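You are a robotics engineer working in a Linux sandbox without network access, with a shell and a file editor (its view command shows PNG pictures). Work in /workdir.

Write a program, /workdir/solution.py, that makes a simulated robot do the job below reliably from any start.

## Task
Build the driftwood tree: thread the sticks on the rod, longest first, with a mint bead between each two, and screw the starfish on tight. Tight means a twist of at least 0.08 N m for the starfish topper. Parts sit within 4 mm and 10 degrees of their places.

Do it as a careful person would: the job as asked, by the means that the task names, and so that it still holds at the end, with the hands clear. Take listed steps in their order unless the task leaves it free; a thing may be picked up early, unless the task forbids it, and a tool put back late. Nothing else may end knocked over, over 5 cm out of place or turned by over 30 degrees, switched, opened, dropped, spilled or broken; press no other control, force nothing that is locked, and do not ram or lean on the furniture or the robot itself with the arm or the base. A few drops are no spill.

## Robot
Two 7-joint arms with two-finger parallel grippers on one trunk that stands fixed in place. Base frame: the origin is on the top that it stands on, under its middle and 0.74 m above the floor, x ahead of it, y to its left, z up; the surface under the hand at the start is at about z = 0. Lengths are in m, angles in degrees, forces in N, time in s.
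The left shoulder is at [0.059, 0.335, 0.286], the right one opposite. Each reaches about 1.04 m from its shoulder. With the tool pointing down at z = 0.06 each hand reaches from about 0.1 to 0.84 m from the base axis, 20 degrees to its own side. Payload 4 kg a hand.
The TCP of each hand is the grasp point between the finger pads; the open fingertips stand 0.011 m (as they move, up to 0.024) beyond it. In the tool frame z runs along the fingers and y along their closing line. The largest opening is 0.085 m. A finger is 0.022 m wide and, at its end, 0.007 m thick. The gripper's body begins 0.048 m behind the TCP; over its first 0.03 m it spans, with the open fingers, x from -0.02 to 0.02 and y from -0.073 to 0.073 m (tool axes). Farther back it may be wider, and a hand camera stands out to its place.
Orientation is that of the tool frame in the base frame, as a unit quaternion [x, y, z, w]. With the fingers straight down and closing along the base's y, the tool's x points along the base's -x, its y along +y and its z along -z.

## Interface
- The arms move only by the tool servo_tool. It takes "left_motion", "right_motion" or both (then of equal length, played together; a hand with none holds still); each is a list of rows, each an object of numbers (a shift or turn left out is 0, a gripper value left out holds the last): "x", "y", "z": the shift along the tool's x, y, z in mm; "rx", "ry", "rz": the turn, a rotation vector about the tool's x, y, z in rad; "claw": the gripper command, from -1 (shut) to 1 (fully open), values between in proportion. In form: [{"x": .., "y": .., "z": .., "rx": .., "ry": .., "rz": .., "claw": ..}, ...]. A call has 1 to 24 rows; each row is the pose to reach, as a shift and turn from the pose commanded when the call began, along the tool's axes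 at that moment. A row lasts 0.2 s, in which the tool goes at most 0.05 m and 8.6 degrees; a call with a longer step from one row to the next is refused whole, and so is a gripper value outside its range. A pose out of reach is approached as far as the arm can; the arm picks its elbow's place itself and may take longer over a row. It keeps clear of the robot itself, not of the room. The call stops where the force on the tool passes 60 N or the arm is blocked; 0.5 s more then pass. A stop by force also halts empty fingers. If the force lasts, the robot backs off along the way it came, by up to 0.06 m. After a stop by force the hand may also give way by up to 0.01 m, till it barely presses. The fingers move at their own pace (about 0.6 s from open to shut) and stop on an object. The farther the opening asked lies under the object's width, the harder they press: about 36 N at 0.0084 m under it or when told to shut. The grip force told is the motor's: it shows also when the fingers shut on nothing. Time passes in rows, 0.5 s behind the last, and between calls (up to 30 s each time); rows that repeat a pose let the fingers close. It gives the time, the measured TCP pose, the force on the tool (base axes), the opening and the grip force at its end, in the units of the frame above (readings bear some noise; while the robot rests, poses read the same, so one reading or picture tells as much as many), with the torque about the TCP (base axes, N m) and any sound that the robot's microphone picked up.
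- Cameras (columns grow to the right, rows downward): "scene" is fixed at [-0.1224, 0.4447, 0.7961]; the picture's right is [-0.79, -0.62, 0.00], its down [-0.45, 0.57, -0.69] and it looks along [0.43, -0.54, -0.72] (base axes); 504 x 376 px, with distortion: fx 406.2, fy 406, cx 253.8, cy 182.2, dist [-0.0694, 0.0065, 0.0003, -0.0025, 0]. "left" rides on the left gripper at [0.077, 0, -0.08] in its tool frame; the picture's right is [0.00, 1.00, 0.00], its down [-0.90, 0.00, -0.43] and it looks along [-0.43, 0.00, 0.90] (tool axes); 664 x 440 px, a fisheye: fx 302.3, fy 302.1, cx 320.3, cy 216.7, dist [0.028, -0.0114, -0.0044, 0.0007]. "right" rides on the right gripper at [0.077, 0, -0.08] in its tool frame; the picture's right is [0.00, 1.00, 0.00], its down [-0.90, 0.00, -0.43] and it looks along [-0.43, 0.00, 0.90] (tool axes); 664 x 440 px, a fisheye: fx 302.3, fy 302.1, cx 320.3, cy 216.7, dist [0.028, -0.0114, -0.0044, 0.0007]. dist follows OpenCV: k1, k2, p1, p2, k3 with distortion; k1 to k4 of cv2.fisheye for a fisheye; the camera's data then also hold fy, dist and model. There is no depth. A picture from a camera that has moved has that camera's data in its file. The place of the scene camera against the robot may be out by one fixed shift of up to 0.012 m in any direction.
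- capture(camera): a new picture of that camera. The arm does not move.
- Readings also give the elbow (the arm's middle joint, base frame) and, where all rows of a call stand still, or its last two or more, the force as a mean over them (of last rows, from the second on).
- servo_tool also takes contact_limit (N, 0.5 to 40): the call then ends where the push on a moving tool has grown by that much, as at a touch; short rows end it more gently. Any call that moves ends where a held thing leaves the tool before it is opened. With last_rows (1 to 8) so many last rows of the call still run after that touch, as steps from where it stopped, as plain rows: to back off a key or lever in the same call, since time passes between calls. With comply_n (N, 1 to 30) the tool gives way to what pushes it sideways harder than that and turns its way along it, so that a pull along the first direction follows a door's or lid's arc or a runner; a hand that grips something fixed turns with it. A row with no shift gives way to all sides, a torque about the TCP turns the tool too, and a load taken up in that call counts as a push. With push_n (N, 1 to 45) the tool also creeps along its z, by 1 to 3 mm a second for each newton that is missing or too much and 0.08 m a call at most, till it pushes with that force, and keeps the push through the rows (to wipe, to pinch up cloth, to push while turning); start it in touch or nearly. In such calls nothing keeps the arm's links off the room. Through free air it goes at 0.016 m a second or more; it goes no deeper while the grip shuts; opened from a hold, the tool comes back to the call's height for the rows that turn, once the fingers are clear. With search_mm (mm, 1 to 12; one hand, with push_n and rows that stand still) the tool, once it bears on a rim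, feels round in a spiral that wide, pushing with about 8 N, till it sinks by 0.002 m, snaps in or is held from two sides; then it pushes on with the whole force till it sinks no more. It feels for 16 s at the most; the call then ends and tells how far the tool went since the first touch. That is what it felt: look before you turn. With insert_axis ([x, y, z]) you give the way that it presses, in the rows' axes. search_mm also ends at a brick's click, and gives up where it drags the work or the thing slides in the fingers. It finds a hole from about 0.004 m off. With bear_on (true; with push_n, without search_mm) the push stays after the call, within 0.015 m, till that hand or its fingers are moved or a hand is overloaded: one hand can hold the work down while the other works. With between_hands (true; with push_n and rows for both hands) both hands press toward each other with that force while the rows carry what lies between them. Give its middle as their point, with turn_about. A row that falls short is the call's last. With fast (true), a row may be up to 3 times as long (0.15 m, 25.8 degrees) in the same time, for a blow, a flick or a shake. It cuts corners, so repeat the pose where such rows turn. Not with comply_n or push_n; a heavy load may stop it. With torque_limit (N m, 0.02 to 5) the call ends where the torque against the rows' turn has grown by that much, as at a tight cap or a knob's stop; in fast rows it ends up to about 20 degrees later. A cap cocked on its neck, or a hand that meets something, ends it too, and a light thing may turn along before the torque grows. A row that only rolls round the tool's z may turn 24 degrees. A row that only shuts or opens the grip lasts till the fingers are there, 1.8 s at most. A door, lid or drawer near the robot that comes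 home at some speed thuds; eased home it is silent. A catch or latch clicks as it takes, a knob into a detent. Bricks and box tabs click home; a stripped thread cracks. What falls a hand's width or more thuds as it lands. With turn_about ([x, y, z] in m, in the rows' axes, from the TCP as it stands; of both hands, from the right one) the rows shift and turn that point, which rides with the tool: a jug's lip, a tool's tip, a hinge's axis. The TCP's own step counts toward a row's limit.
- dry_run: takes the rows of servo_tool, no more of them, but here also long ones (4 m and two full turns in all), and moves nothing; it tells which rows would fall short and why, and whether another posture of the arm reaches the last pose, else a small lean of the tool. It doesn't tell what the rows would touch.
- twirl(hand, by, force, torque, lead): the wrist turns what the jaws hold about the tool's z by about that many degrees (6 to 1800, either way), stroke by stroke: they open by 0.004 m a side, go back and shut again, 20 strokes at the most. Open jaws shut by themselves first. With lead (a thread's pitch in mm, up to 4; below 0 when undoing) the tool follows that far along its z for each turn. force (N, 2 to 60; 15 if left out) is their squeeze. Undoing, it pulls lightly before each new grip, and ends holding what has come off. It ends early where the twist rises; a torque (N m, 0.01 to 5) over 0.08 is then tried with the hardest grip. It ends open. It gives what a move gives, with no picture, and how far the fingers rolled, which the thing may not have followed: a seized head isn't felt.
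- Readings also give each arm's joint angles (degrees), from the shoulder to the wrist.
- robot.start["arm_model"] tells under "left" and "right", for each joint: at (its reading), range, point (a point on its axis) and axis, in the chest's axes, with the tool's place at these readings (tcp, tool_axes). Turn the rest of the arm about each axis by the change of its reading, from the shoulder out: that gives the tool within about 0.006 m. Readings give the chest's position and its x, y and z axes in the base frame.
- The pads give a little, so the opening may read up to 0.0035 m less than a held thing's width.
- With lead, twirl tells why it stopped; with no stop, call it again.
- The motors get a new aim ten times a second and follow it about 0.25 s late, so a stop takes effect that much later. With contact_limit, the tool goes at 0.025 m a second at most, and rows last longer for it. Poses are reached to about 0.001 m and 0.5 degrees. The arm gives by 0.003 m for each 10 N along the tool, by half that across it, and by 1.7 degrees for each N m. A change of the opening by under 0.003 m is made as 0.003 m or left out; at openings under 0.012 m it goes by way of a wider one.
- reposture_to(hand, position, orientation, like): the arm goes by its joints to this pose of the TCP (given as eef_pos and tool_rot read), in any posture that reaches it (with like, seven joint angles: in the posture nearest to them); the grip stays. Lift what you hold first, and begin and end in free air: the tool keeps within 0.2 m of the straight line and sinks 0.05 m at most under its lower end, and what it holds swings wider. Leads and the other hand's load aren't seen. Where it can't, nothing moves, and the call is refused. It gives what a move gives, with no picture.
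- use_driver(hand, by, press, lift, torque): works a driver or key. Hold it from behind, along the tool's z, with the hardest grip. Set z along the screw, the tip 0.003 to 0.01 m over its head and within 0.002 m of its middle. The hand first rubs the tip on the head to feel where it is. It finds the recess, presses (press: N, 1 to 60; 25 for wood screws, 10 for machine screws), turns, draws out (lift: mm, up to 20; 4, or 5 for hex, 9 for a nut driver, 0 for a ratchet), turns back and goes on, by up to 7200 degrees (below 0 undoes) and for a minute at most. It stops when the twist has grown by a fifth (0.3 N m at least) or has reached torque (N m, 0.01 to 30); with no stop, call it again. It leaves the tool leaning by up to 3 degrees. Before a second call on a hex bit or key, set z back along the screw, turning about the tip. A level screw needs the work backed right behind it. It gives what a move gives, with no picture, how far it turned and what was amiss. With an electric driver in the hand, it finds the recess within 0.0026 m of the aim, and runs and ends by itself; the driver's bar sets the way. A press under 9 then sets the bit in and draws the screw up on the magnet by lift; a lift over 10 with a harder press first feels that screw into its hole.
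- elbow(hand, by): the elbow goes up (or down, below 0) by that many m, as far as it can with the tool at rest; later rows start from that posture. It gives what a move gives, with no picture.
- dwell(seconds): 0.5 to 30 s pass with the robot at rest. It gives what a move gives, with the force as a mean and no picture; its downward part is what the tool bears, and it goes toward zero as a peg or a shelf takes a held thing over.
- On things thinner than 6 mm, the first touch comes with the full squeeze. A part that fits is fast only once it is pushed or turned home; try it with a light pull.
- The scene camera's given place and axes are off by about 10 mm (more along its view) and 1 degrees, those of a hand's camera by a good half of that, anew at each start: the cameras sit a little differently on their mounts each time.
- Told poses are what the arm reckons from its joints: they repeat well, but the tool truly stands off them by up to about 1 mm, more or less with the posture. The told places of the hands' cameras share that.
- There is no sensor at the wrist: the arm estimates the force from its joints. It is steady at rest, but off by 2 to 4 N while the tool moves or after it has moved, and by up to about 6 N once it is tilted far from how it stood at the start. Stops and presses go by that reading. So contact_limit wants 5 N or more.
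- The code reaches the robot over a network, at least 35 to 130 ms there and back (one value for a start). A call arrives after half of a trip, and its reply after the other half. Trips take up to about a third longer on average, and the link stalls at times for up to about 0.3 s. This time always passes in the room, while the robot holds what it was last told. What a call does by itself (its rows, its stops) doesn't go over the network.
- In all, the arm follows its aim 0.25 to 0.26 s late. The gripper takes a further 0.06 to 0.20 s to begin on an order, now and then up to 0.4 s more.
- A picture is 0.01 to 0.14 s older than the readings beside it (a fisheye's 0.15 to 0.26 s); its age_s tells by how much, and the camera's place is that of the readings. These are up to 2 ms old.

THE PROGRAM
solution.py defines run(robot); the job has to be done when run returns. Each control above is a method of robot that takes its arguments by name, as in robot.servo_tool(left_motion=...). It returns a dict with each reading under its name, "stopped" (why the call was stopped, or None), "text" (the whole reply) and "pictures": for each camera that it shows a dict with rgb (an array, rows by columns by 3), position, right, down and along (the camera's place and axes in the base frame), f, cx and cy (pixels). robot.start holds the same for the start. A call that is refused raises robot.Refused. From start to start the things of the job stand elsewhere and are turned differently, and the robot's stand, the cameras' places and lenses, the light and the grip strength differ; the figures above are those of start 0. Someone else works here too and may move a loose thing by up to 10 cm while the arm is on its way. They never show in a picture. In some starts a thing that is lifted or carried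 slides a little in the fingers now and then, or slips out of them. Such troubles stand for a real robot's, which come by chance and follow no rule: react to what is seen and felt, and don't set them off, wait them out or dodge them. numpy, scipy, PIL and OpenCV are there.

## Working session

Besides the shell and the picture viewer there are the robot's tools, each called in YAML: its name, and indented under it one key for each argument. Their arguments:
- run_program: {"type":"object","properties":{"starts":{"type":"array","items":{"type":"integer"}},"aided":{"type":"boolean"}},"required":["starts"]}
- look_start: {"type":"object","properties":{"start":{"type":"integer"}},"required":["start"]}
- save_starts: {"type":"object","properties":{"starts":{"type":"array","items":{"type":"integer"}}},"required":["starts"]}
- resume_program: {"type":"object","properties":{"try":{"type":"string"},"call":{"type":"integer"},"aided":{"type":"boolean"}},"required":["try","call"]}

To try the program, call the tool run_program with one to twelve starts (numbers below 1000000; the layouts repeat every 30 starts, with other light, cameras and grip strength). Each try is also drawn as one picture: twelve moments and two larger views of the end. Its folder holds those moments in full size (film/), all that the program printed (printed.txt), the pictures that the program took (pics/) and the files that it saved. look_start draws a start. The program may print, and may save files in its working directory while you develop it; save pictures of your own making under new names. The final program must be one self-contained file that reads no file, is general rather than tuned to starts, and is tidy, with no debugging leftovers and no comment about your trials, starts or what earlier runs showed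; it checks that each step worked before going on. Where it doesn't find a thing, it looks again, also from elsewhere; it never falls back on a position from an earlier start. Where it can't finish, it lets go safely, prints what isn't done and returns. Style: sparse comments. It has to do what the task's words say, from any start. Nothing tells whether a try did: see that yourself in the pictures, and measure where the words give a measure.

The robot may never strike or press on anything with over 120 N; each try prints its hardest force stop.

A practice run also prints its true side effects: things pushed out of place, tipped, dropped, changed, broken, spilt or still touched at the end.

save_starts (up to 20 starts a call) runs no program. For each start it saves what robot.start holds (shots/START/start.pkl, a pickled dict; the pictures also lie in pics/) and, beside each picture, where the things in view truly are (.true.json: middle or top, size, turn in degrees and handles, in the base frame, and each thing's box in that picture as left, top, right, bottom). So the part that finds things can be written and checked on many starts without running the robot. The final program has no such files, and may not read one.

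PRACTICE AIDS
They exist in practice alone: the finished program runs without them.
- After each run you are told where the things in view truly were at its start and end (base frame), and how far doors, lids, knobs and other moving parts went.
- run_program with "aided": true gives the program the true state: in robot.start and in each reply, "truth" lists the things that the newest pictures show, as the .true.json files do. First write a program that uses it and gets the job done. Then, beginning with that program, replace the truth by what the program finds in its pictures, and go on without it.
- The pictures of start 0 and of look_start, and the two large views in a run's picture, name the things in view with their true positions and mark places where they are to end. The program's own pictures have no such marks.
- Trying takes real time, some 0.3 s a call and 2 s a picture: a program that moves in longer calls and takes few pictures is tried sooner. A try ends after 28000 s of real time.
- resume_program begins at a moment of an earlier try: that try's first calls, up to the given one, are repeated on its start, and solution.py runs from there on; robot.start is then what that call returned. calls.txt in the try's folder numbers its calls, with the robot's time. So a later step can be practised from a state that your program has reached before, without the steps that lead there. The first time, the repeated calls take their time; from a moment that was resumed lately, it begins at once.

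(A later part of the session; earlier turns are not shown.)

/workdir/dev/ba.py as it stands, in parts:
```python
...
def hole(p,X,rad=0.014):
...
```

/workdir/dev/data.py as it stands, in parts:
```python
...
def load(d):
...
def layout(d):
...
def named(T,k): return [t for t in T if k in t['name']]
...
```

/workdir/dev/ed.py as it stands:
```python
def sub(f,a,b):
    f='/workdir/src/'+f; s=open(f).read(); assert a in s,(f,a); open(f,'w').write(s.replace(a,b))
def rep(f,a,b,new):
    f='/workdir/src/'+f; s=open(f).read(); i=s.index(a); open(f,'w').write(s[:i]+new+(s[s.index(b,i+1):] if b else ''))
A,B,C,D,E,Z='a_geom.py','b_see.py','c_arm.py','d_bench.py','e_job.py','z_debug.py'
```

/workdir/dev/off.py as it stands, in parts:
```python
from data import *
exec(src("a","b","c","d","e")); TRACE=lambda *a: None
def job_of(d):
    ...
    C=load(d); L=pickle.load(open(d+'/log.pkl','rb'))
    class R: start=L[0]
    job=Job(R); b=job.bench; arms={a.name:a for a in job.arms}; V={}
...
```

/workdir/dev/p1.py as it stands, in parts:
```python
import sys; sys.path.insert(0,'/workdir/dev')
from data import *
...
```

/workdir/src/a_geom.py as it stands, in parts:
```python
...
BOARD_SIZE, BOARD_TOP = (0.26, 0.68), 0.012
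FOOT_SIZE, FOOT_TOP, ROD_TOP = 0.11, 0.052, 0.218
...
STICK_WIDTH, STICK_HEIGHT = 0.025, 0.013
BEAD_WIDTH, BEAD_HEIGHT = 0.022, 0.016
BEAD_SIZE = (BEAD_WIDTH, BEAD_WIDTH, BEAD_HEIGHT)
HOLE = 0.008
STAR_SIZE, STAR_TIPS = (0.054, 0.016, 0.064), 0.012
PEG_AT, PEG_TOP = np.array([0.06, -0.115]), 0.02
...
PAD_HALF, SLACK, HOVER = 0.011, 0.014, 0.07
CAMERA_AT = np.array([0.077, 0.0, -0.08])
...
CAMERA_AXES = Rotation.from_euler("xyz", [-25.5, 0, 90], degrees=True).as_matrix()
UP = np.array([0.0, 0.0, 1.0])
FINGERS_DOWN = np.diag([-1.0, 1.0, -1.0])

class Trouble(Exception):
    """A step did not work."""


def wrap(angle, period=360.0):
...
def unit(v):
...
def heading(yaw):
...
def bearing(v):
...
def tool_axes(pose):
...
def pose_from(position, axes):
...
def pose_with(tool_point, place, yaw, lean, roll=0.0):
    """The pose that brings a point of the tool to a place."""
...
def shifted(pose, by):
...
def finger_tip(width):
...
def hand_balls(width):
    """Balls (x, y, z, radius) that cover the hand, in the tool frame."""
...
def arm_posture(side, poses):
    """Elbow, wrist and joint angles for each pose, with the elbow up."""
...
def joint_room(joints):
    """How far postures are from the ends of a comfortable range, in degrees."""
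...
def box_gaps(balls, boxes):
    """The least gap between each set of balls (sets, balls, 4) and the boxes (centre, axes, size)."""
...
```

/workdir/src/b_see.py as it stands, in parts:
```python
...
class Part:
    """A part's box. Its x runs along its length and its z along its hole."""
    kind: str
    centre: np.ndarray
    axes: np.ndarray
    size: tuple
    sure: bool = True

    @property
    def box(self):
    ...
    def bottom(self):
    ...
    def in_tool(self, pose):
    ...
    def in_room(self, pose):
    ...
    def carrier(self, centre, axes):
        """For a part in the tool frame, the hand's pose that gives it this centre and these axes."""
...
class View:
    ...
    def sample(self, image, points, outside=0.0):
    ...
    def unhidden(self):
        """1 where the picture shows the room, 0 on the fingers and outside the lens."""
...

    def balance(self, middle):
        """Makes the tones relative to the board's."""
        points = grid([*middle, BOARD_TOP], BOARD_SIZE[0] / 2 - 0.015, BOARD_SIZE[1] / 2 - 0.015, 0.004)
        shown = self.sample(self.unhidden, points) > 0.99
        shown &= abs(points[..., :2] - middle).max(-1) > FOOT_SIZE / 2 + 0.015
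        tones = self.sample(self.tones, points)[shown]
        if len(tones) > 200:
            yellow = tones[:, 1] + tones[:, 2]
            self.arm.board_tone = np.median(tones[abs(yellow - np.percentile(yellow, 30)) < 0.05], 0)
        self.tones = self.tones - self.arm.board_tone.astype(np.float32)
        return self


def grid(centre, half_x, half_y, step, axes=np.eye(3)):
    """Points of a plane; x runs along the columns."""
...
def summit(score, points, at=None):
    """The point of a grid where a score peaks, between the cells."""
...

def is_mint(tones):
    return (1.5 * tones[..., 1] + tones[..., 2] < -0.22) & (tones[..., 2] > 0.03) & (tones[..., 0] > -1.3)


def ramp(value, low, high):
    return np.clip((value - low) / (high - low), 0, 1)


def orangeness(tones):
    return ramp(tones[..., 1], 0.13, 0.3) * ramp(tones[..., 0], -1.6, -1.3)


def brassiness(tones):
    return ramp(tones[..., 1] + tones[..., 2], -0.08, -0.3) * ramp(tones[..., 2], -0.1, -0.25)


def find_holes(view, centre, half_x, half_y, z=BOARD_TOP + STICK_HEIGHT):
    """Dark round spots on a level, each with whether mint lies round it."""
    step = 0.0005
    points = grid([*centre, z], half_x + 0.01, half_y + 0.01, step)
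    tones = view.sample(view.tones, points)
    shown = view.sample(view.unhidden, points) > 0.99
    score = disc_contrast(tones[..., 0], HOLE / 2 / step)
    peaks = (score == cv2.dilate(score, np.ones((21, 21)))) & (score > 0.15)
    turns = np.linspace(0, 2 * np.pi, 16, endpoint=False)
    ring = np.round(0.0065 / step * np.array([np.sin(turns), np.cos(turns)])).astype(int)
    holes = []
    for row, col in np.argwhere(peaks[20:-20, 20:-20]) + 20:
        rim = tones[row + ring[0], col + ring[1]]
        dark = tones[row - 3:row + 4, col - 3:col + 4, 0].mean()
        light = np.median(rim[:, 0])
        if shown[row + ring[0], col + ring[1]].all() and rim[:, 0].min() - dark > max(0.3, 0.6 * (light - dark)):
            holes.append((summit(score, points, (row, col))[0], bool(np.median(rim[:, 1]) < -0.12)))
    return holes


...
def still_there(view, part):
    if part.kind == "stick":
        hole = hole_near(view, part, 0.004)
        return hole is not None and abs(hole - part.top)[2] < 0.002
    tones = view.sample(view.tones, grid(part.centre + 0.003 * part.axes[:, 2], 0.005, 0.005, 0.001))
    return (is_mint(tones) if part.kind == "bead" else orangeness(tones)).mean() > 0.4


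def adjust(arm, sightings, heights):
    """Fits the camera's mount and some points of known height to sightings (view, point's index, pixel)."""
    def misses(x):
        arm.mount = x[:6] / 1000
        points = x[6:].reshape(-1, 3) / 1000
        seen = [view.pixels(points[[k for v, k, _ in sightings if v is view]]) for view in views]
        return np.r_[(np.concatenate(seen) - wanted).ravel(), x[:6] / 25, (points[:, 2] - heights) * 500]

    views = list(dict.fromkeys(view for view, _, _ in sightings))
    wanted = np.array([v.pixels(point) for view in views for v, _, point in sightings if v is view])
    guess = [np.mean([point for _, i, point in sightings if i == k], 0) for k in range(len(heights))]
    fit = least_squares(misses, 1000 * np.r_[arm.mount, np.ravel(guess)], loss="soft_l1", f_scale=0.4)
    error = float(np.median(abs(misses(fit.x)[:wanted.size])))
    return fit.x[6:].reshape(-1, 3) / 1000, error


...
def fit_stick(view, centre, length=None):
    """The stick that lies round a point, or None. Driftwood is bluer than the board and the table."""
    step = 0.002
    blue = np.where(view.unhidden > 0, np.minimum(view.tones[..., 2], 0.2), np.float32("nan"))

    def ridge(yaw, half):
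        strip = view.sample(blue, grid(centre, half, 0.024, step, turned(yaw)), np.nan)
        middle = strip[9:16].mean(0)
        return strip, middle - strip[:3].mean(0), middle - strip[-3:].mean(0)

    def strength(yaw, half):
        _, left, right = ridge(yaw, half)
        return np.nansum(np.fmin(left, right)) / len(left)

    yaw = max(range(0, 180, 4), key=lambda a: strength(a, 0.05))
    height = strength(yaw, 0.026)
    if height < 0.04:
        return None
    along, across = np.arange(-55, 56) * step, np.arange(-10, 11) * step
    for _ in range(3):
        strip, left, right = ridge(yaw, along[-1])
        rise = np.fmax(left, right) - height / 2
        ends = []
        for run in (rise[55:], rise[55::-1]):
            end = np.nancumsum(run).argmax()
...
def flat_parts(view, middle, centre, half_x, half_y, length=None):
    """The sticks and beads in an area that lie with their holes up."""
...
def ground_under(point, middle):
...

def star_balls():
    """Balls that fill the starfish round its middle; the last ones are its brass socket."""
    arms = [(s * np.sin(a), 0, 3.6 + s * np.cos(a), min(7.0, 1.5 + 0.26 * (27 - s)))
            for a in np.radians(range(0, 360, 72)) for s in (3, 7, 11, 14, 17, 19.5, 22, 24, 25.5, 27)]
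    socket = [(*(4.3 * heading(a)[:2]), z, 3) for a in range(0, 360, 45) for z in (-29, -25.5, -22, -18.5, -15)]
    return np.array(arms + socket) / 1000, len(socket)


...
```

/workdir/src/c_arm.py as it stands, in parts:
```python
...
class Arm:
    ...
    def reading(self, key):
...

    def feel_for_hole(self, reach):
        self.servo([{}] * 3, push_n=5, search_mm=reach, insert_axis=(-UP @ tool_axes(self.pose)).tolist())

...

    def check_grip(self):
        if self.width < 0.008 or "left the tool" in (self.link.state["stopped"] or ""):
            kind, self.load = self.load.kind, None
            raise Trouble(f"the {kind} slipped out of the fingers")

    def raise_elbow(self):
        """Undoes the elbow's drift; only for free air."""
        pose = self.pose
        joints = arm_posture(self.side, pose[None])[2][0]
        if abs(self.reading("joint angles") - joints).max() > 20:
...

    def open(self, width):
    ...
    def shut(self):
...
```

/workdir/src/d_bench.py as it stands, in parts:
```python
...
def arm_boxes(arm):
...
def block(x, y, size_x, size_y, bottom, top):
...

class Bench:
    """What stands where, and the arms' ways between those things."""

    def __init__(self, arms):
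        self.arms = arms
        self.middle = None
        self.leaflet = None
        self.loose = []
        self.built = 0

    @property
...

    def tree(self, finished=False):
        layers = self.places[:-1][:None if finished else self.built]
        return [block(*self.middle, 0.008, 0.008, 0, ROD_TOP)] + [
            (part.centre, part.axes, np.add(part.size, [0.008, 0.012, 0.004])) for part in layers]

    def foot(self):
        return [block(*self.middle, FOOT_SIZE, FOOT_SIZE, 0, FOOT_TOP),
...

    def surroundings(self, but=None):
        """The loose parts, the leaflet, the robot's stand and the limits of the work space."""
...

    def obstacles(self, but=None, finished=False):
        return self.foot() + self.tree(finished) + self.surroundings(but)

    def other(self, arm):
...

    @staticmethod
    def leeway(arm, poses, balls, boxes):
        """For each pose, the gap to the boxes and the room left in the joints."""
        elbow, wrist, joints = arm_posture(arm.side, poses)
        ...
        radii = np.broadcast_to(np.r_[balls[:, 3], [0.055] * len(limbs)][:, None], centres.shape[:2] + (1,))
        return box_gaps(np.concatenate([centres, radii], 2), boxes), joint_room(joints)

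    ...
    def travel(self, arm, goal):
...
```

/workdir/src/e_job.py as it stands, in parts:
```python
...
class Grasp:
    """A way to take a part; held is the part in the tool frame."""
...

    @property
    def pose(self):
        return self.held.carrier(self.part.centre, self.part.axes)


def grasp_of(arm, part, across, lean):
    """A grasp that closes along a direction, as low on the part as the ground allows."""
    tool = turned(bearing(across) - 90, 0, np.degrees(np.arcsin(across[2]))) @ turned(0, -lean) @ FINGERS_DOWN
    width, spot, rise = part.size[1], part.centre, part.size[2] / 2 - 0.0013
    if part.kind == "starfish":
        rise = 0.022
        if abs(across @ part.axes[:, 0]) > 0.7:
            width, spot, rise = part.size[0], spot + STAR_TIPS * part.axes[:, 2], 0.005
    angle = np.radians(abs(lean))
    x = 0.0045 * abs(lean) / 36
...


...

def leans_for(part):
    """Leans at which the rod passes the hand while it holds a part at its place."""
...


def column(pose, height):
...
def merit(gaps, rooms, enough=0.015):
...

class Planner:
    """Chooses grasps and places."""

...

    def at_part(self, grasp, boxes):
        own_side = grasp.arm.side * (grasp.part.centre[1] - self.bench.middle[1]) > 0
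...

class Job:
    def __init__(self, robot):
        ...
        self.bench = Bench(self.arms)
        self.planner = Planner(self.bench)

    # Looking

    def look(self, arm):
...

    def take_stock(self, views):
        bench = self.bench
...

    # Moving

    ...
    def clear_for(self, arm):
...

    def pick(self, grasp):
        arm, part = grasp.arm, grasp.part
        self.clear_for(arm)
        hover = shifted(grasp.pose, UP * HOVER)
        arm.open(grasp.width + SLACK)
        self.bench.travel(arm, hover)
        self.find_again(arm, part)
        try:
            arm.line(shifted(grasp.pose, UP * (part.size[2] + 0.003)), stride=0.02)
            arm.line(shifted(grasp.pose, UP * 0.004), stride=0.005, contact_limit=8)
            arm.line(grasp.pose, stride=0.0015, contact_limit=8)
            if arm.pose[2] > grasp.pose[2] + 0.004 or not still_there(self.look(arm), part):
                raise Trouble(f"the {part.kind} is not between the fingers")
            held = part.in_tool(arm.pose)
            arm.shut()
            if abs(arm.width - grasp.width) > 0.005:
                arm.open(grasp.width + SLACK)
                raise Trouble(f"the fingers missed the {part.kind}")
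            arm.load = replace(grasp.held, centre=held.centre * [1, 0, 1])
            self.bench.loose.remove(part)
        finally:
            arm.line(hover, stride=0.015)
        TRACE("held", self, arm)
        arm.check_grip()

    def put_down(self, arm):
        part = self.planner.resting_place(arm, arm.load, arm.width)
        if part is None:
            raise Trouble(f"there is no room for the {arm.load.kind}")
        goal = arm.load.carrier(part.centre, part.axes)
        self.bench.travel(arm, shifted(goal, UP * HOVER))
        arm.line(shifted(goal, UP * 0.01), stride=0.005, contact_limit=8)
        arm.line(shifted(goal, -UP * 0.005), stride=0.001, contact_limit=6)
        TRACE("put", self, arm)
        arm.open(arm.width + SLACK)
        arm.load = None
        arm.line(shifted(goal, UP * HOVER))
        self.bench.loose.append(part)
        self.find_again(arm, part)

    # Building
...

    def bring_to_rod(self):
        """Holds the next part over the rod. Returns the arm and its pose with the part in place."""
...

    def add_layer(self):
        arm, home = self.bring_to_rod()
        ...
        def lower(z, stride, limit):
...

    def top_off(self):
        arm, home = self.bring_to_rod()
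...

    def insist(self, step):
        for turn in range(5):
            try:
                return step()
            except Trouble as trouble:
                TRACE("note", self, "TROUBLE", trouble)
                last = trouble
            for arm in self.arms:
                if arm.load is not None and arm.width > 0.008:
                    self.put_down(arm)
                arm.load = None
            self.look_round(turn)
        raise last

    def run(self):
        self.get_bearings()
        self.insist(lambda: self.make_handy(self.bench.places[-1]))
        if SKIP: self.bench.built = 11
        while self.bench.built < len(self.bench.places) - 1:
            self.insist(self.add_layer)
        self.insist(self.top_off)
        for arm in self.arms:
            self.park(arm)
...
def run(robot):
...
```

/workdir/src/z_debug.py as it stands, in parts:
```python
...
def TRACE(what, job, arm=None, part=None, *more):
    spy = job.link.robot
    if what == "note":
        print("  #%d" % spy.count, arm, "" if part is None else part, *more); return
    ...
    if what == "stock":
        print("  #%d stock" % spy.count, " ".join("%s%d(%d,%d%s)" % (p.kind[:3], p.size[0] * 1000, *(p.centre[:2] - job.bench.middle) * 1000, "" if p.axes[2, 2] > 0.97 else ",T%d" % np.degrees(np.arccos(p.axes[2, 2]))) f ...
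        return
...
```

View /workdir/view/a.png

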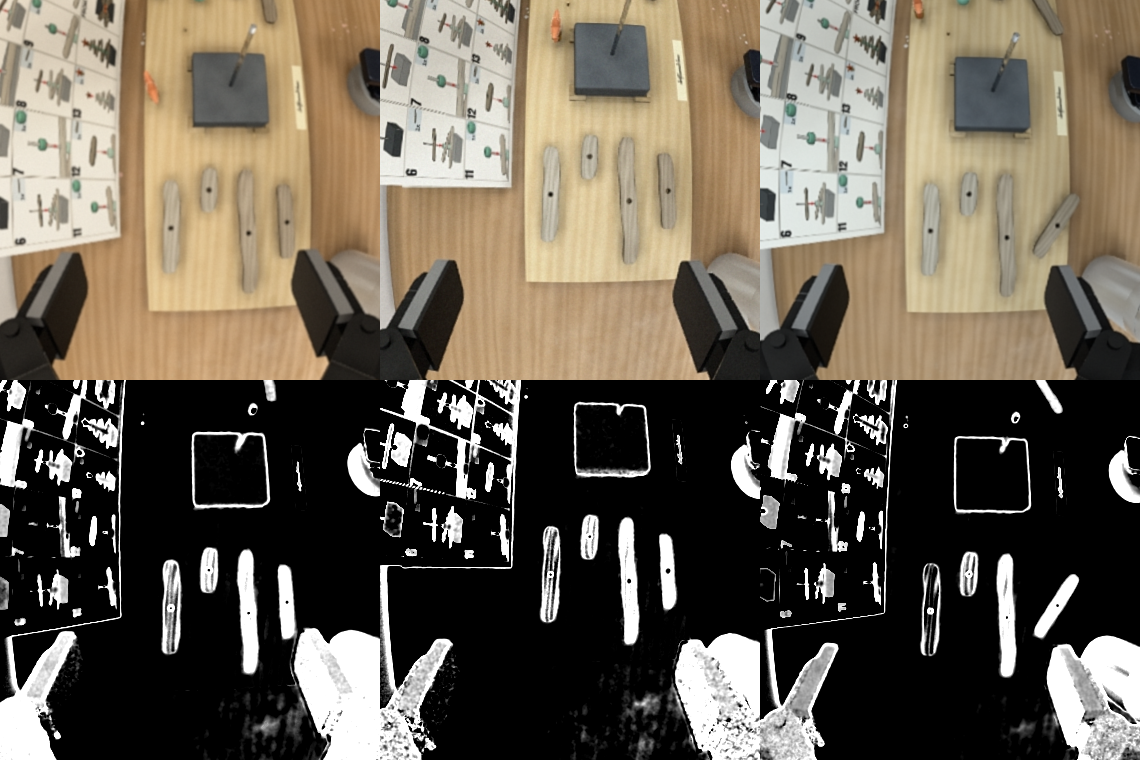

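```bash
cd /workdir && cp -r src src_v1 && python3 - <<'E'
import sys; sys.path.insert(0,'/workdir/dev')
from ed import *
sub(A,"STAR_SIZE, STAR_TIPS = (0.054, 0.016, 0.064), 0.012","STAR_SIZE = (0.054, 0.016, 0.064)\nSTAR_TIPS = ((0.054, 0.012), (0.035, -0.018))  # span and height of its side arms' and lower arms' tips")
sub(B,'''    """A part's box. Its x runs along its length and its z along its hole."""''','''    """A part's box: x runs along it, z along its hole. It is sure when seen to rest upright on the ground."""''')
sub(B,'''    @property
    def upright(self):
        return self.axes[2, 2] > 0.97

''','''    @property
    def upright(self):
        return abs(self.axes[2, 2]) > 0.97

''')
sub(B,'''    def balance(self, middle):''','''    def clear_of(self, boxes):
        """Like unhidden, but also 0 where the picture shows one of the boxes."""
        rows, cols = self.unhidden.shape
        rays = self.rays(np.dstack(np.meshgrid(np.arange(0.5, cols, 2), np.arange(0.5, rows, 2))))
        clear = np.ones(rays.shape[:2], np.float32)
        for centre, axes, size in boxes:
            ends = [((centre - self.origin) @ axes + way * np.array(size) / 2) / (rays @ axes + 1e-12) for way in (1, -1)]
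            clear *= np.minimum(*ends).max(-1).clip(0) > np.maximum(*ends).min(-1)
        return self.unhidden * cv2.resize(clear, (cols, rows))

    def balance(self, middle):''')
rep(B,"def is_mint","def find_holes",'''def ramp(value, low, high):
    return np.clip((value - low) / (high - low), 0, 1)


def likeness(kind, tones):
    """How much tones look like a kind of part, or like the starfish's brass socket."""
    light, red, blue = np.moveaxis(tones, -1, 0)
    if kind == "stick":
        colour = ramp(blue, 0.02, 0.08) * ramp(blue, 0.26, 0.2) * ramp(red, -0.17, -0.11) * ramp(red, 0.08, 0.04)
    elif kind == "bead":
        colour = ramp(1.5 * red + blue, -0.08, -0.22) * ramp(blue, 0, 0.06)
    elif kind == "starfish":
        colour = ramp(red, 0.13, 0.3)
    else:
        colour = ramp(red + blue, -0.08, -0.3) * ramp(blue, -0.1, -0.25)
    return colour * ramp(light, -1.6, -1.3)


''')
rep(B,"    tones = view.sample(view.tones, grid(part.centre + 0.003","def adjust",'''    tones = view.sample(view.tones, grid(part.centre + 0.003 * part.axes[:, 2], 0.005, 0.005, 0.001))
    return likeness(part.kind, tones).mean() > 0.4


''')
sub(B,"blue = np.where(view.unhidden > 0, np.minimum(view.tones[..., 2], 0.2), np.float32(\"nan\"))","wood = np.where(view.unhidden > 0, likeness(\"stick\", view.tones), np.float32(\"nan\"))")
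sub(B,"view.sample(blue, ","view.sample(wood, ")
sub(B,"if height < 0.04:","if height < 0.35:")
sub(B," Driftwood is bluer than the board and the table.","")
rep(B,"def star_balls",None,'''def filling(part):
    """Balls that fill a part round its middle, and which of them are brass."""
    if part.kind == "stick":
        end = 500 * part.size[0] - 6
        balls = [(x, y, 0, 6.5) for x in np.linspace(-end, end, int(end / 3)) for y in (-5, 5)]
    elif part.kind == "bead":
        balls = [(*(out * heading(a)[:2]), z, radius) for a in range(0, 360, 30)
                 for out, z, radius in ((3, 0, 8), (6.2, 4.5, 3.5), (6.2, -4.5, 3.5))]
    else:
        balls = [(s * np.sin(a), 0, 3.6 + s * np.cos(a), min(7.0, 1.5 + 0.26 * (27 - s)))
                 for a in np.radians(range(0, 360, 72)) for s in (3, 7, 11, 14, 17, 19.5, 22, 24, 25.5, 27)]
    socket = [(*(4.3 * heading(a)[:2]), z, 3) for a in range(0, 360, 45) for z in (-29, -25.5, -22, -18.5, -15)]
    filled = np.array(balls + socket * (part.kind == "starfish")) / 1000
    return filled, np.arange(len(filled)) >= len(balls)


def sight_of(part, view, clear):
    """Rays round a part; for each, whether it is clear, and how much the picture is like the part and like brass."""
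    half = max(part.size) / 2 + 0.014
    points = grid(part.centre, half, half, half / 46, np.linalg.svd([part.centre - view.origin])[2][::-1].T)
    tones = view.sample(view.tones, points)
    shown = view.sample(clear, points) > 0.99
    brass = likeness("socket", tones) * shown * (part.kind == "starfish")
    return view.origin, unit(points - view.origin), shown, np.maximum(likeness(part.kind, tones) * shown, brass), brass


def fit_outline(part, sights, placing, guesses):
    """The part placed so that its outline fits the sights best, and the share of it that doesn't fit.

    placing maps a list of numbers to a centre and axes.
    """
    balls, socket = filling(part)

    def gaps(x, origin, rays):
        centre, axes = placing(x)
        to = centre + balls[:, :3] @ axes.T - origin
        return np.sqrt(abs((to ** 2).sum(1) - (rays @ to.T) ** 2)) - balls[:, 3]

    def misses(x, samples, soft):
        out = []
        for origin, rays, alike, brass in samples:
            gap = gaps(x, origin, rays)
            out += [0.5 - 0.5 * np.tanh(gap.min(1) / soft) - alike,
                    brass * (0.5 + 0.5 * np.tanh(gap[:, socket].min(1, initial=1) / soft))]
        return np.concatenate(out)

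    rough = [(origin, rays[::3, ::3][shown[::3, ::3]], *(cv2.blur(m, (5, 5))[::3, ::3][shown[::3, ::3]] for m in masks))
             for origin, rays, shown, *masks in sights]
    soft = 0.001 + max(part.size) / 40
    fits = [least_squares(misses, guess, args=(rough, soft), method="lm", ftol=1e-3) for guess in guesses]
    x = min(fits, key=lambda fit: fit.cost).x
    fine = []
    for origin, rays, shown, alike, brass in sights:
        used = shown & (gaps(x, origin, rays).min(-1) < np.where(alike > 0.5, 0.012, 0.004))
        fine.append((origin, rays[used], alike[used], brass[used]))
    area = sum(alike.sum() for _, _, alike, _ in fine)
    if area < 20:
        return part, np.inf
    best = least_squares(misses, x, args=(fine, soft / 3), method="lm", ftol=1e-4)
    centre, axes = placing(best.x)
    return replace(part, centre=centre, axes=axes), 2 * best.cost / area


def spot(part, looks, middle, leaflet):
    """Roughly where the looks (view, mask) agree on a part's colour and size, or None."""
    step = 0.004
    images = [np.dstack([likeness(part.kind, view.tones) * clear, clear]) for view, clear in looks]
    cells = grid([0, 0, 0], part.size[0] / 2 + 0.024, part.size[0] / 2 + 0.024, step)
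    kernels = {}
    for yaw in range(0, 180, 10):
        over = (abs(cells @ turned(yaw)) - np.array(part.size) / 2)[..., :2].max(-1)
        inside, rim = over < 0, (over > 0.006) & (over < 0.02)
        kernels[yaw] = inside / inside.sum() - rim / rim.sum()
    options = []
    for z in np.arange(0.008, 0.12 if part.kind == "stick" else 0.08, 0.008):
        points = grid([*middle, z], 0.3, 0.6, step)
        alike, shown = np.moveaxis(sum(view.sample(image, points) for (view, _), image in zip(looks, images)), -1, 0)
        depth, aside, _ = np.moveaxis((points - leaflet[0]) @ leaflet[1], -1, 0)
        free = (depth < -leaflet[2][0] / 2 - 0.004) | (abs(aside) > leaflet[2][1] / 2)
        solid = ramp(alike / np.maximum(shown, 2), 0.5, 0.85) * free
        options += [(*summit(cv2.filter2D(solid, -1, kernel), points), yaw) for yaw, kernel in kernels.items()]
    centre, score, yaw = max(options, key=lambda option: option[1])
    return replace(part, centre=centre, axes=turned(yaw), sure=False) if score > 0.12 else None


def outline(part, looks, middle):
    """A roughly known part as it stands or lies, or None."""
    sights = [sight for sight in (sight_of(part, *look) for look in looks) if sight[3].sum() > 100]
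    if len(sights) < 2:
        return None
    near = 1000 * part.centre
    turns = {"stick": [(part.yaw, pitch, 0) for pitch in (-20, 0, 20)],
             "bead": [(yaw, 0, 80) for yaw in range(0, 180, 45)],
             "starfish": [(yaw, 0, 70) for yaw in range(0, 360, 45)]}[part.kind]
    found, misfit = fit_outline(replace(part, sure=False), sights, lambda x: (x[:3] / 1000, turned(*x[3:])),
                                [[*near, *turn] for turn in turns])
    if part.kind == "bead":
        across = unit(np.cross(found.axes[:, 2], UP))
        found.axes = np.c_[across, np.cross(found.axes[:, 2], across), found.axes[:, 2]]
    if part.kind == "starfish":
        grounds = {ground_under(part.centre + 0.017 * heading(a), middle) for a in range(45, 360, 90)}
        standing, miss = min((fit_outline(replace(part, sure=True), sights,
                                          lambda x, z=ground + part.size[2] / 2: (np.r_[x[:2] / 1000, z], turned(x[2])),
                                          [[*near[:2], yaw] for yaw in range(0, 180, 45)]) for ground in grounds),
                             key=lambda fit: fit[1])
        if miss < 1.3 * misfit or found.axes[2, 2] > 0.97:
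            found, misfit = standing, miss
    TRACE("fit", None, found, misfit)
    return found if misfit < 0.6 else None


''')
sub(D,'''    @staticmethod
    def leeway(arm, poses, balls, boxes):
        """For each pose, the gap to the boxes and the room left in the joints."""''','''    def leeway(self, arm, poses, balls, boxes):
        """For each pose, the gap to the boxes (behind the fingers, also to the ground) and the room in the joints."""''')
sub(D,'''        return box_gaps(np.concatenate([centres, radii], 2), boxes), joint_room(joints)''','''        placed = np.concatenate([centres, radii], 2)
        body = placed[:, np.flatnonzero(balls[:, 2] < -0.06)]
        return np.minimum(box_gaps(placed, boxes), box_gaps(body, self.ground())), joint_room(joints)''')
sub(D,"        self.loose = []\n","        self.loose = []\n        self.doubts = []  # places where a part did not lie as it had seemed to\n")
rep(E,"def grasp_of(","def leans_for",'''def grips(part, by_tips=False):
    """Where a part can be pinched: the closing line, the spot, the width and how far the pads may reach below."""
    x, y, z = part.axes.T
    if part.kind == "starfish":
        found = [(y, part.centre, part.size[1], 0.022)]
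        found += [(x, part.centre + height * z, span, 0.008) for span, height in STAR_TIPS if by_tips]
    elif part.kind == "stick":
        found = [(heading(part.yaw + 90), part.centre, STICK_WIDTH, 0.007)]
    else:
        lines = [heading(a) for a in range(0, 180, 15)] if part.upright else [x]
        found = [(line, part.centre, BEAD_WIDTH, 0.01) for line in lines]
    return [(way * line, *more) for line, *more in found for way in (1, -1) if abs(line[2]) < 0.7]


''')
rep(E,"    def at_part(","class Job",'''    def grasp(self, arm, part, grip, lean):
        """The hand on a grip, with its pads' lowest corner just clear of what the part rests on."""
        line, place, width, reach = grip
        slope = np.degrees(np.arcsin(line[2]))
        roll = slope - np.clip(slope, -15, 15)
        tool = turned(bearing(line) - 90, 0, roll) @ turned(0, -lean) @ FINGERS_DOWN
        ground = part.bottom[2] if part.sure else ground_under(place, self.bench.middle)
        reach = np.clip(place[2] - ground - 0.0013 - width / 2 * abs(tool[2, 1]), 0.005, reach)
        sin, cos = np.sin(np.radians(abs(lean))), np.cos(np.radians(lean))
        bite = 0.002 if part.kind == "stick" else 0.0035
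        x = max(0.0, PAD_HALF - (reach - bite * cos) / (sin + 1e-9))
        pad = [np.copysign(x, lean), 0, finger_tip(width) - (reach - (PAD_HALF - x) * sin) / cos]
        return Grasp(arm, part, part.in_tool(pose_from(place - tool @ pad, tool)), width)

    def at_part(self, grasp, boxes):
        own_side = grasp.arm.side * (grasp.part.centre[1] - self.bench.middle[1]) > 0
        balls = hand_balls(grasp.width + SLACK)
        return merit(*self.bench.leeway(grasp.arm, column(grasp.pose, HOVER), balls, boxes)) + 0.5 * own_side

    def at_rod(self, goal, boxes):
        """For each arm and lean, how good the hand's headings are that set a part in its place."""
        scores = {}
        for arm, lean, grip in itertools.product(self.bench.arms, leans_for(goal), grips(goal)):
            grasp = self.grasp(arm, goal, grip, lean)
            poses = column(grasp.pose, ROD_TOP + 0.02 - goal.bottom[2])
            score = merit(*self.bench.leeway(arm, poses, hand_balls(grasp.width + SLACK), boxes), enough=0.03)
            scores.setdefault((arm, lean), []).append((score - lean / 100, grasp.pose[3]))
        return scores

    def threadings(self, part, endings, boxes):
        """Ways to bring an upright part onto the rod: merit, grasp and the hand's heading there."""
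        for ((arm, lean), ends), grip in itertools.product(endings.items(), grips(part)):
            grasp = self.grasp(arm, part, grip, lean)
            yaw = grasp.pose[3]
            score, end = max((score - abs(wrap(end - yaw)) / 300, end) for score, end in ends)
            yield score + self.at_part(grasp, boxes), grasp, end

    def shifts(self, part, boxes):
        """Ways to set a part down elsewhere, upright if possible: merit, grasp and the roll that it will rest at."""
        rolls = {"stick": (0, 180), "bead": (0, 180, 90, -90), "starfish": (0, 90, -90)}[part.kind]
        for arm, lean, grip in itertools.product(self.bench.arms, range(-60, 51, 5), grips(part, by_tips=True)):
            grasp = self.grasp(arm, part, grip, lean)
            balls = hand_balls(grasp.width)
            score = self.at_part(grasp, boxes) - abs(lean) / 100 - (grasp.width > STICK_WIDTH)
            for roll in (0,) if part.sure else rolls:
                up = turned(0, 0, roll)[2]
                heights = (balls[:, :3] - grasp.held.centre) @ grasp.held.axes @ up - balls[:, 3] + abs(up) @ part.size / 2
                slant = np.degrees(np.arccos(np.clip(-grasp.held.axes[2] @ up, -1, 1)))
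                if slant < 66 and heights[balls[:, 2] < -0.06].min() > 0.008:
                    yield score - (slant / 60) ** 3 + 400 * min(heights.min(), 0) - 3 * (abs(roll) == 90), grasp, roll

    def best_threading(self, parts, goal):
        bench = self.bench
        endings = self.at_rod(goal, bench.surroundings(but=parts[0]))
        return ranked(option for part in parts for option in
                      self.threadings(part, endings, bench.obstacles(part, finished=goal.kind == "starfish")))[:1]

    def best_shift(self, parts):
        for _, grasp, roll in ranked(option for part in parts for option in self.shifts(part, self.bench.obstacles(part)))[:8]:
            if self.resting_place(grasp.arm, grasp.held, grasp.width, roll, grasp.part):
                return grasp, roll
        raise Trouble(f"no hand can get at the {parts[0].kind}")

    def resting_place(self, arm, held, width, roll, instead_of=None):
        """The held part on a free spot of the board from where it can be taken further, or None."""
        bench = self.bench
        boxes = bench.obstacles(instead_of, finished=held.kind == "starfish")
        height = abs(turned(0, 0, roll)[2]) @ held.size
        spots = grid([*bench.middle, BOARD_TOP + height / 2], 0.1, 0.28, 0.02).reshape(-1, 3)
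        options = []
        for axes in (turned(yaw, 0, roll) for yaw in range(0, 360, 15)):
            balls = replace(held, centre=np.zeros(3), axes=axes).balls + np.pad(spots, ((0, 0), (0, 1)))[:, None]
            poses = held.carrier(np.zeros(3), axes) + np.pad(spots, ((0, 0), (0, 3)))
            free = box_gaps(balls, boxes)
            usable = (free > 0.008) & (joint_room(arm_posture(arm.side, poses)[2]) > 0)
            if usable.any():
                gaps, rooms = np.min([bench.leeway(arm, poses[usable] + [0, 0, lift, 0, 0, 0], hand_balls(width + SLACK), boxes)
                                      for lift in (0, HOVER)], 0)
                scores = np.clip([free[usable] / 0.06, gaps / 0.02, rooms / 15], 0, 1).prod(0)
                options += [(score, place, axes) for score, place in zip(scores, spots[usable]) if score > 0.04]
        np.random.default_rng(0).shuffle(options)
        endings = self.at_rod(next(part for part in bench.places[bench.built:] if part.size == held.size), [bench.leaflet])
        places = []
        for score, place, axes in ranked(options)[:300]:
            part = replace(held, centre=place, axes=axes, sure=False)
            onward = self.shifts(part, boxes) if abs(roll) == 90 else self.threadings(part, endings, boxes)
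            places += [(2 * score + option[0], part) for option in ranked(onward)[:1]]
            if len(places) == 24:
                break
        return ranked(places)[0][1] if places else None


''')
sub(E,"class Planner:",'''def ranked(options):
    return sorted((option for option in options if option[0] > -np.inf), key=lambda option: -option[0])


class Planner:''')
sub(E,'''    def grasp(self, arm, part, grip, lean):''','''    def vantage(self, arm, target, way, heights):
        """A pose whose camera looks down on a target from a side, or None."""
        bench = self.bench
        for height in heights:
            eye = target + height * UP + 0.08 * heading(way)
            poses = np.array([pose_with(CAMERA_AT, eye, yaw, lean) for yaw in range(0, 360, 15) for lean in range(-35, 11, 15)])
            gaps, rooms = bench.leeway(arm, poses, hand_balls(0.085), bench.obstacles() + arm_boxes(bench.other(arm)))
            aim = tool_axes(poses) @ CAMERA_AXES[:, 2] @ unit(target - eye)
            usable = (gaps > 0.025) & (rooms > 5) & (aim > 0.88)
            if usable.any():
                scores = 10 * aim + np.minimum(rooms / 25, 1) - abs(wrap(poses[:, 3] - arm.pose[3])) / 200
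                return poses[usable][scores[usable].argmax()]
        return None

    def grasp(self, arm, part, grip, lean):''')
rep(E,"    def take_stock","    # Moving",'''    def survey(self, arm, target, ways, heights):
        self.clear_for(arm)
        views = []
        for way in ways:
            pose = self.planner.vantage(arm, target, way, heights)
            if pose is not None:
                self.bench.travel(arm, pose)
                arm.open(0.085)
                views.append(self.look(arm))
        return views

    def look_round(self):
        self.rounds += 1
        ways = 130 + 50 * self.rounds + np.array([0, 120, 240])
        self.take_stock([view for arm in self.arms for view in
                         self.survey(arm, np.r_[self.bench.middle + [0.04, 0.19 * arm.side], 0], ways, (0.42, 0.47))])

    def looks(self, views, kind):
        """Each view with a mask of the known things that could hide such a part or pass for one."""
        bench = self.bench
        boxes = [padded(part) for part in bench.loose if part.sure] + bench.tree() + bench.fixtures()
        return [(view, view.clear_of(boxes + [bench.leaflet] * (kind == "stick"))) for view in views]

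    def take_stock(self, views):
        """Finds the loose parts: by their holes, and those that show none by their colour."""
        bench = self.bench
        before, bench.loose = [part for part in bench.loose if part.sure], []
        missing = bench.places[bench.built:]
        sightings = [(unit(view.origin - part.centre)[2], part) for view in views
                     for part in flat_parts(view, bench.middle, bench.middle - [0.02, 0], 0.19, 0.44)]
        for _, part in ranked(sightings):
            for known in before:
                if known.kind == part.kind and np.linalg.norm(known.centre - part.centre) < 0.004 and not part.sure:
                    part = known
            taken = [other.box for other in bench.loose] + bench.tree() + [bench.leaflet]
            doubted = any(np.linalg.norm(place[:2] - part.centre[:2]) < 0.02 for place in bench.doubts)
            wanted = [goal for goal in missing if goal.size == part.size]
            if part.sure and wanted and not doubted and box_gaps(np.r_[part.centre, 0.004][None, None], taken)[0] > 0:
                bench.loose.append(part)
                missing.remove(wanted[0])
        for goal in {goal.kind: goal for goal in reversed(missing)}.values():
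            looks = self.looks(views, goal.kind)
            part = spot(goal, looks, bench.middle, bench.leaflet)
            bench.loose += filter(None, [part and outline(part, looks, bench.middle)])
        TRACE("stock", self)

    def inspect(self, part):
        """Measures from close by how a part lies that is not sure."""
        bench = self.bench
        ways, heights = range(45, 405, 90), (0.2, 0.27, 0.34)
        arm = max(self.arms, key=lambda arm: arm.side * part.centre[1] + sum(
            self.planner.vantage(arm, part.centre, way, heights) is not None for way in ways))
        found = outline(part, self.looks(self.survey(arm, part.centre, ways, heights), part.kind), bench.middle)
        if found is None:
            raise Trouble(f"the {part.kind} can't be made out")
        part.centre, part.axes, part.sure = found.centre, found.axes, found.sure
        TRACE("inspected", self, arm, part)

    def find_again(self, arm, part):
        view = self.look(arm)
        if part.kind == "starfish" or not part.sure:
            found, misfit = fit_outline(part, [sight_of(part, *self.looks([view], part.kind)[0] if not part.sure else (view, view.unhidden))],
                                        lambda x: (part.centre + np.r_[x[:2], 0] / 1000, turned(x[2]) @ part.axes), [[1, 1, 1]])
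            TRACE("note", self, "misfit", round(misfit, 2), np.round(1000 * (found.centre - part.centre), 1))
            near = [found] if misfit < 0.6 else []
        else:
            near = flat_parts(view, self.bench.middle, part.centre[:2], 0.02, 0.02, part.size[0])
        near = [found for found in near if found.kind == part.kind and np.linalg.norm(found.centre - part.centre) < 0.01]
        if not near:
            raise Trouble(f"the {part.kind} is no longer where it was")
        if part.sure:
            part.centre, part.axes = near[0].centre, turned(wrap(near[0].yaw - part.yaw, 180)) @ part.axes
        TRACE("found", self, arm, part)

''')
sub(E,"        self.planner = Planner(self.bench)\n","        self.planner = Planner(self.bench)\n        self.rounds = 0\n")
rep(E,"    def pick(","    def bring_to_rod",'''    def pick(self, grasp):
        arm, part = grasp.arm, grasp.part
        self.clear_for(arm)
        hover = shifted(grasp.pose, UP * HOVER)
        arm.open(grasp.width + SLACK)
        self.bench.travel(arm, hover)
        self.bench.doubts.append(part.centre)
        self.find_again(arm, part)
        try:
            arm.lower(grasp.pose, ((0.02, 0.008, 12), (0.005, 0.004, 8), (0, 0.0015, 8)))
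            if arm.pose[2] > grasp.pose[2] + 0.004 or (part.sure and not still_there(self.look(arm), part)):
                raise Trouble(f"the {part.kind} is not between the fingers")
            held = part.in_tool(arm.pose)
            arm.shut()
            TRACE("note", self, "shut", arm.width, np.round(1000 * (arm.pose - grasp.pose)[:3], 1))
            if abs(arm.width - grasp.width) > (0.005 if part.sure else grasp.width - 0.01):
                arm.open(grasp.width + SLACK)
                raise Trouble(f"the fingers missed the {part.kind}")
            arm.load = replace(grasp.held, centre=held.centre * [1, 0, 1] + grasp.held.centre * [0, 1, 0])
            self.bench.loose.remove(part)
            self.bench.doubts.clear()
        finally:
            arm.line(hover, stride=0.015)
        TRACE("held", self, arm)
        arm.check_grip()

    def put_down(self, arm, roll=0):
        part = self.planner.resting_place(arm, arm.load, arm.width, roll)
        if part is None:
            raise Trouble(f"there is no room for the {arm.load.kind}")
        goal = arm.load.carrier(part.centre, part.axes)
        self.bench.travel(arm, shifted(goal, UP * HOVER))
        arm.lower(goal, ((0.012, 0.005, 10), (-0.008, 0.001, 6)))
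        TRACE("put", self, arm)
        arm.let_go()
        arm.line(shifted(goal, UP * HOVER), stride=0.015)

    # Building

    def make_handy(self, goal):
        """Plans how a part gets to its place; if need be, it is first set down somewhere else."""
        for _ in range(4):
            parts = [part for part in self.bench.loose if part.size == goal.size]
            if not parts:
                raise Trouble(f"the next {goal.kind} is not in view")
            if not any(part.sure for part in parts):
                self.inspect(parts[0])
            parts = [part for part in parts if part.sure] or parts
            plans = self.planner.best_threading(parts, goal) if parts[0].sure else []
            if plans:
                return plans[0]
            grasp, roll = self.planner.best_shift(parts)
            TRACE("note", self, "RESCUE", goal.kind, grasp.arm.name, np.round(grasp.pose[3:]), grasp.width, "roll", roll)
            self.pick(grasp)
            self.put_down(grasp.arm, roll)
            self.look_round()
        raise Trouble(f"no hand can bring the {goal.kind} to the rod")

''')
rep(E,"    def add_layer(","    def top_off",'''    def regain(self, arm, seats, width):
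        """Feels down the rod for a part that left the fingers over it."""
        for seat in seats:
            if arm.pose[2] > seat[2] - 0.004:
                arm.open(0.06)
                arm.lower(seat, ((0.008, 0.008, 10), (0, 0.001, 6)))
                arm.open(width - 0.009)
                if arm.width > width - 0.004:
                    return True
        return False

    def add_layer(self):
        arm, home = self.bring_to_rod()
        kind, width = arm.load.kind, arm.width
        depth = ROD_TOP - arm.load.in_room(home).bottom[2]
        seat = home.copy()
        try:
            for _ in range(5):
                stopped = arm.lower(seat, ((depth + 0.006, 0.003, 8), (depth - STUD - 0.005, 0.0015, 6),
                                           (0.008, 0.008, 10), (-0.008, 0.001, 6)))
                TRACE("note", self, "lowered", "tip %.1f seat %.1f" % (1000 * (arm.pose[2] - home[2] - depth), 1000 * (arm.pose[2] - home[2])), arm.reading("wrist_force"))
                if not arm.slipped:
                    if not stopped or arm.pose[2] < seat[2] + 0.005:
                        break
                    arm.feel_for_hole(6)
                    seat[:2] = arm.pose[:2]
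                    TRACE("note", self, "search", np.round((arm.pose[:3] - home[:3] - UP * depth) @ turned(home[3]) * 1000, 1), arm.reading("wrist_force"))
                if arm.slipped and not self.regain(arm, [shifted(seat, UP * (depth - STUD)), seat], width):
                    arm.load = None
                    raise Trouble(f"the {kind} slipped out of the fingers")
                if np.linalg.norm(seat - home) > 0.009:
                    raise Trouble(f"the {kind} missed the rod")
            TRACE("held", self, arm)
            if abs(arm.pose[2] - home[2]) > 0.007:
                raise Trouble(f"the {kind} did not come to rest at its height")
            arm.let_go()
            self.bench.built += 1
        finally:
            arm.line(shifted(seat, UP * (depth + 0.02)))

''')
rep(E,"    def insist(","    def run(self)",'''    def insist(self, step):
        """Does a step; after a trouble it frees the hands, looks round and begins the step anew."""
        for tries_left in reversed(range(TRIES)):
            try:
                if tries_left < TRIES - 1:
                    self.free_hands()
                    self.look_round()
                return step()
            except Trouble as trouble:
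                TRACE("note", self, "TROUBLE", trouble)
                if not tries_left:
                    raise

    def free_hands(self):
        for arm in self.arms:
            if arm.load is not None:
                arm.shut()
                if not arm.slipped:
                    self.put_down(arm)
            arm.load = None

''')
sub(A,"HOLE = 0.008","HOLE, STUD = 0.008, 0.0105  # the parts' bore; the length of the rod's thinner, threaded end")
sub(A,"\n\nclass Trouble","TRIES = 8\n\n\nclass Trouble")
rep(C,"    def check_grip","    def raise_elbow",'''    @property
    def slipped(self):
        return self.width < 0.008 or "left the tool" in (self.link.state["stopped"] or "")

    def check_grip(self):
        if self.slipped:
            kind, self.load = self.load.kind, None
            raise Trouble(f"the {kind} slipped out of the fingers")

    def let_go(self):
        self.open(self.width + SLACK)
        self.load = None

''')
sub(C,"    def feel_for_hole",'''    def lower(self, pose, stages):
        """Goes down to heights over a pose, each with its stride and contact limit. Tells if it was stopped."""
        return any(self.line(shifted(pose, UP * height), stride, contact_limit=limit)
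                   for height, stride, limit in stages if self.pose[2] > pose[2] + height)

    def feel_for_hole''')
rep(D,"    def tree(self","    def foot",'''    def tree(self, finished=False):
        layers = self.places[:-1][:None if finished else self.built]
        return [block(*self.middle, 0.008, 0.008, 0, ROD_TOP)] + [padded(part) for part in layers]

''')
rep(D,"    def surroundings","    def obstacles",'''    def fixtures(self):
        """The peg on the board, the limits of the work space and the robot's stand."""
        x, y = self.middle
        return [block(*self.middle + PEG_AT, 0.008, 0.008, 0, PEG_TOP),
                block(x + 0.86, y, 1, 3, 0, 2), block(x, y - 1.14, 3, 1, 0, 2),
                block(0, 0, 0.09, 0.09, 0, 1), block(0, 0, 0.18, 0.12, 0, 0.12),
                block(0.06, 0.33, 0.1, 0.1, 0, 0.3), block(0.06, -0.33, 0.1, 0.1, 0, 0.3)]

    def surroundings(self, but=None):
        return [part.box for part in self.loose if part is not but] + [self.leaflet] + self.fixtures()

''')
sub(D,"class Bench:",'''def padded(part):
    return part.centre, part.axes, np.add(part.size, [0.008, 0.012, 0.004])


class Bench:''')
sub(Z,'''    spy = job.link.robot
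    if what == "note":''','''    if what == "fit":
        print("  fit", arm.kind, np.round(arm.centre * 1000, 1), np.round(Rotation.from_matrix(arm.axes).as_euler("ZYX", degrees=True)), arm.sure, "misfit %.2f" % part); return
    spy = job.link.robot
    if what == "note":''')
sub(Z,'''"" if p.axes[2, 2] > 0.97 else''','''"" if p.sure else''')
E
cd dev && sed -i 's/TRACE=lambda \*a: None/exec(src("z").split("_run = run")[0])/; s/class R: start=L\[0\]/class R: start=L[0]; count=0/' off.py && cat > t9.py <<'E'
from off import *
import sys,time
for d in sys.argv[1:]:
    job,V,first,L=job_of(d); t=time.time(); print(d,[(x['centre'],x['yaw'],x['tilt']) for x in named(layout(d.replace('_','start')),'starfish')]); job.take_stock(first); print('   t',round(time.time()-t,1))
E
python3 t9.py 018_78 018_61 018_69 018_75 017_63 017_64 017_66
```

```text
018_78 [([0.427, 0.076, 0.027], -100.0, 55)]
  fit starfish [425.8  74.8  28. ] [75. 22. 54.] False misfit 0.21
  #0 stock bea22(93,-208) bea22(38,-238) bea22(38,-183) bea22(93,-268) bea22(38,-293) sta54(156,44,T57) sti65(33,149) sti90(-12,-224) sti115(-84,199) sti140(80,196) sti165(-80,-213) sti190(-24,214)
   t 13.8
018_61 [([0.382, 0.032, 0.044], -72.0, 0)]
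  fit starfish [382.3  31.8  44. ] [108.   0.   0.] True misfit 0.09
  #0 stock bea22(41,-183) bea22(41,-238) bea22(109,-195) bea22(96,-268) bea22(41,-293) sta54(114,2) sti65(33,149) sti90(-19,-233) sti115(-84,200) sti140(90,205) sti165(-78,-213) sti190(-25,214)
   t 16.8
018_69 [([0.351, -0.069, 0.044], -94.0, 0)]
  fit starfish [350.2 -69.3  44. ] [86.  0.  0.] True misfit 0.10
  #0 stock bea22(41,-184) bea22(99,-219) bea22(48,-244) bea22(95,-269) bea22(40,-294) sta54(83,-49) sti65(33,149) sti90(-19,-234) sti115(-84,199) sti140(90,204) sti165(-78,-214) sti190(-24,214)
   t 11.4
018_75 [([0.382, -0.125, 0.044], -81.0, 0)]
  fit starfish [ 380.4 -124.4   44. ] [-80.   0.   0.] True misfit 0.08
  #0 stock bea22(95,-210) bea22(39,-240) bea22(40,-185) bea22(94,-270) bea22(40,-295) sta54(113,-154) sti65(32,150) sti90(-20,-235) sti115(-106,198) sti140(89,205) sti165(-94,-201) sti190(-25,216)
   t 8.2
017_63 [([0.43, -0.117, 0.044], 176.0, 0)]
  fit starfish [ 430.3 -116.2   44. ] [-6.  0.  0.] True misfit 0.16
  #0 stock bea22(39,-185) bea22(39,-241) bea22(95,-211) bea22(82,-270) bea22(52,-313) sta54(111,-97) sti65(32,149) sti90(-20,-235) sti115(-85,199) sti140(90,204) sti165(-80,-215) sti190(-25,214)
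   t 9.6
017_64 [([0.381, -0.11, 0.044], 15.0, 0)]
  fit starfish [ 381.5 -110.2   44. ] [14.  0.  0.] True misfit 0.10
  #0 stock bea22(44,-250) bea22(41,-185) bea22(111,-216) bea22(95,-270) bea22(40,-294) sta54(114,-140) sti65(33,149) sti90(-19,-234) sti115(-85,199) sti140(90,205) sti165(-79,-214) sti190(-25,214)
   t 8.8
017_66 [([0.365, 0.029, 0.044], 173.0, 0)]
  fit starfish [366.3  28.9  44. ] [-7.  0.  0.] True misfit 0.16
  #0 stock bea22(94,-209) bea22(39,-184) bea22(39,-239) bea22(96,-260) bea22(39,-294) sta54(97,-1) sti65(32,149) sti90(-20,-234) sti115(-84,200) sti140(89,204) sti165(-79,-214) sti190(-24,214)
   t 9.9
```

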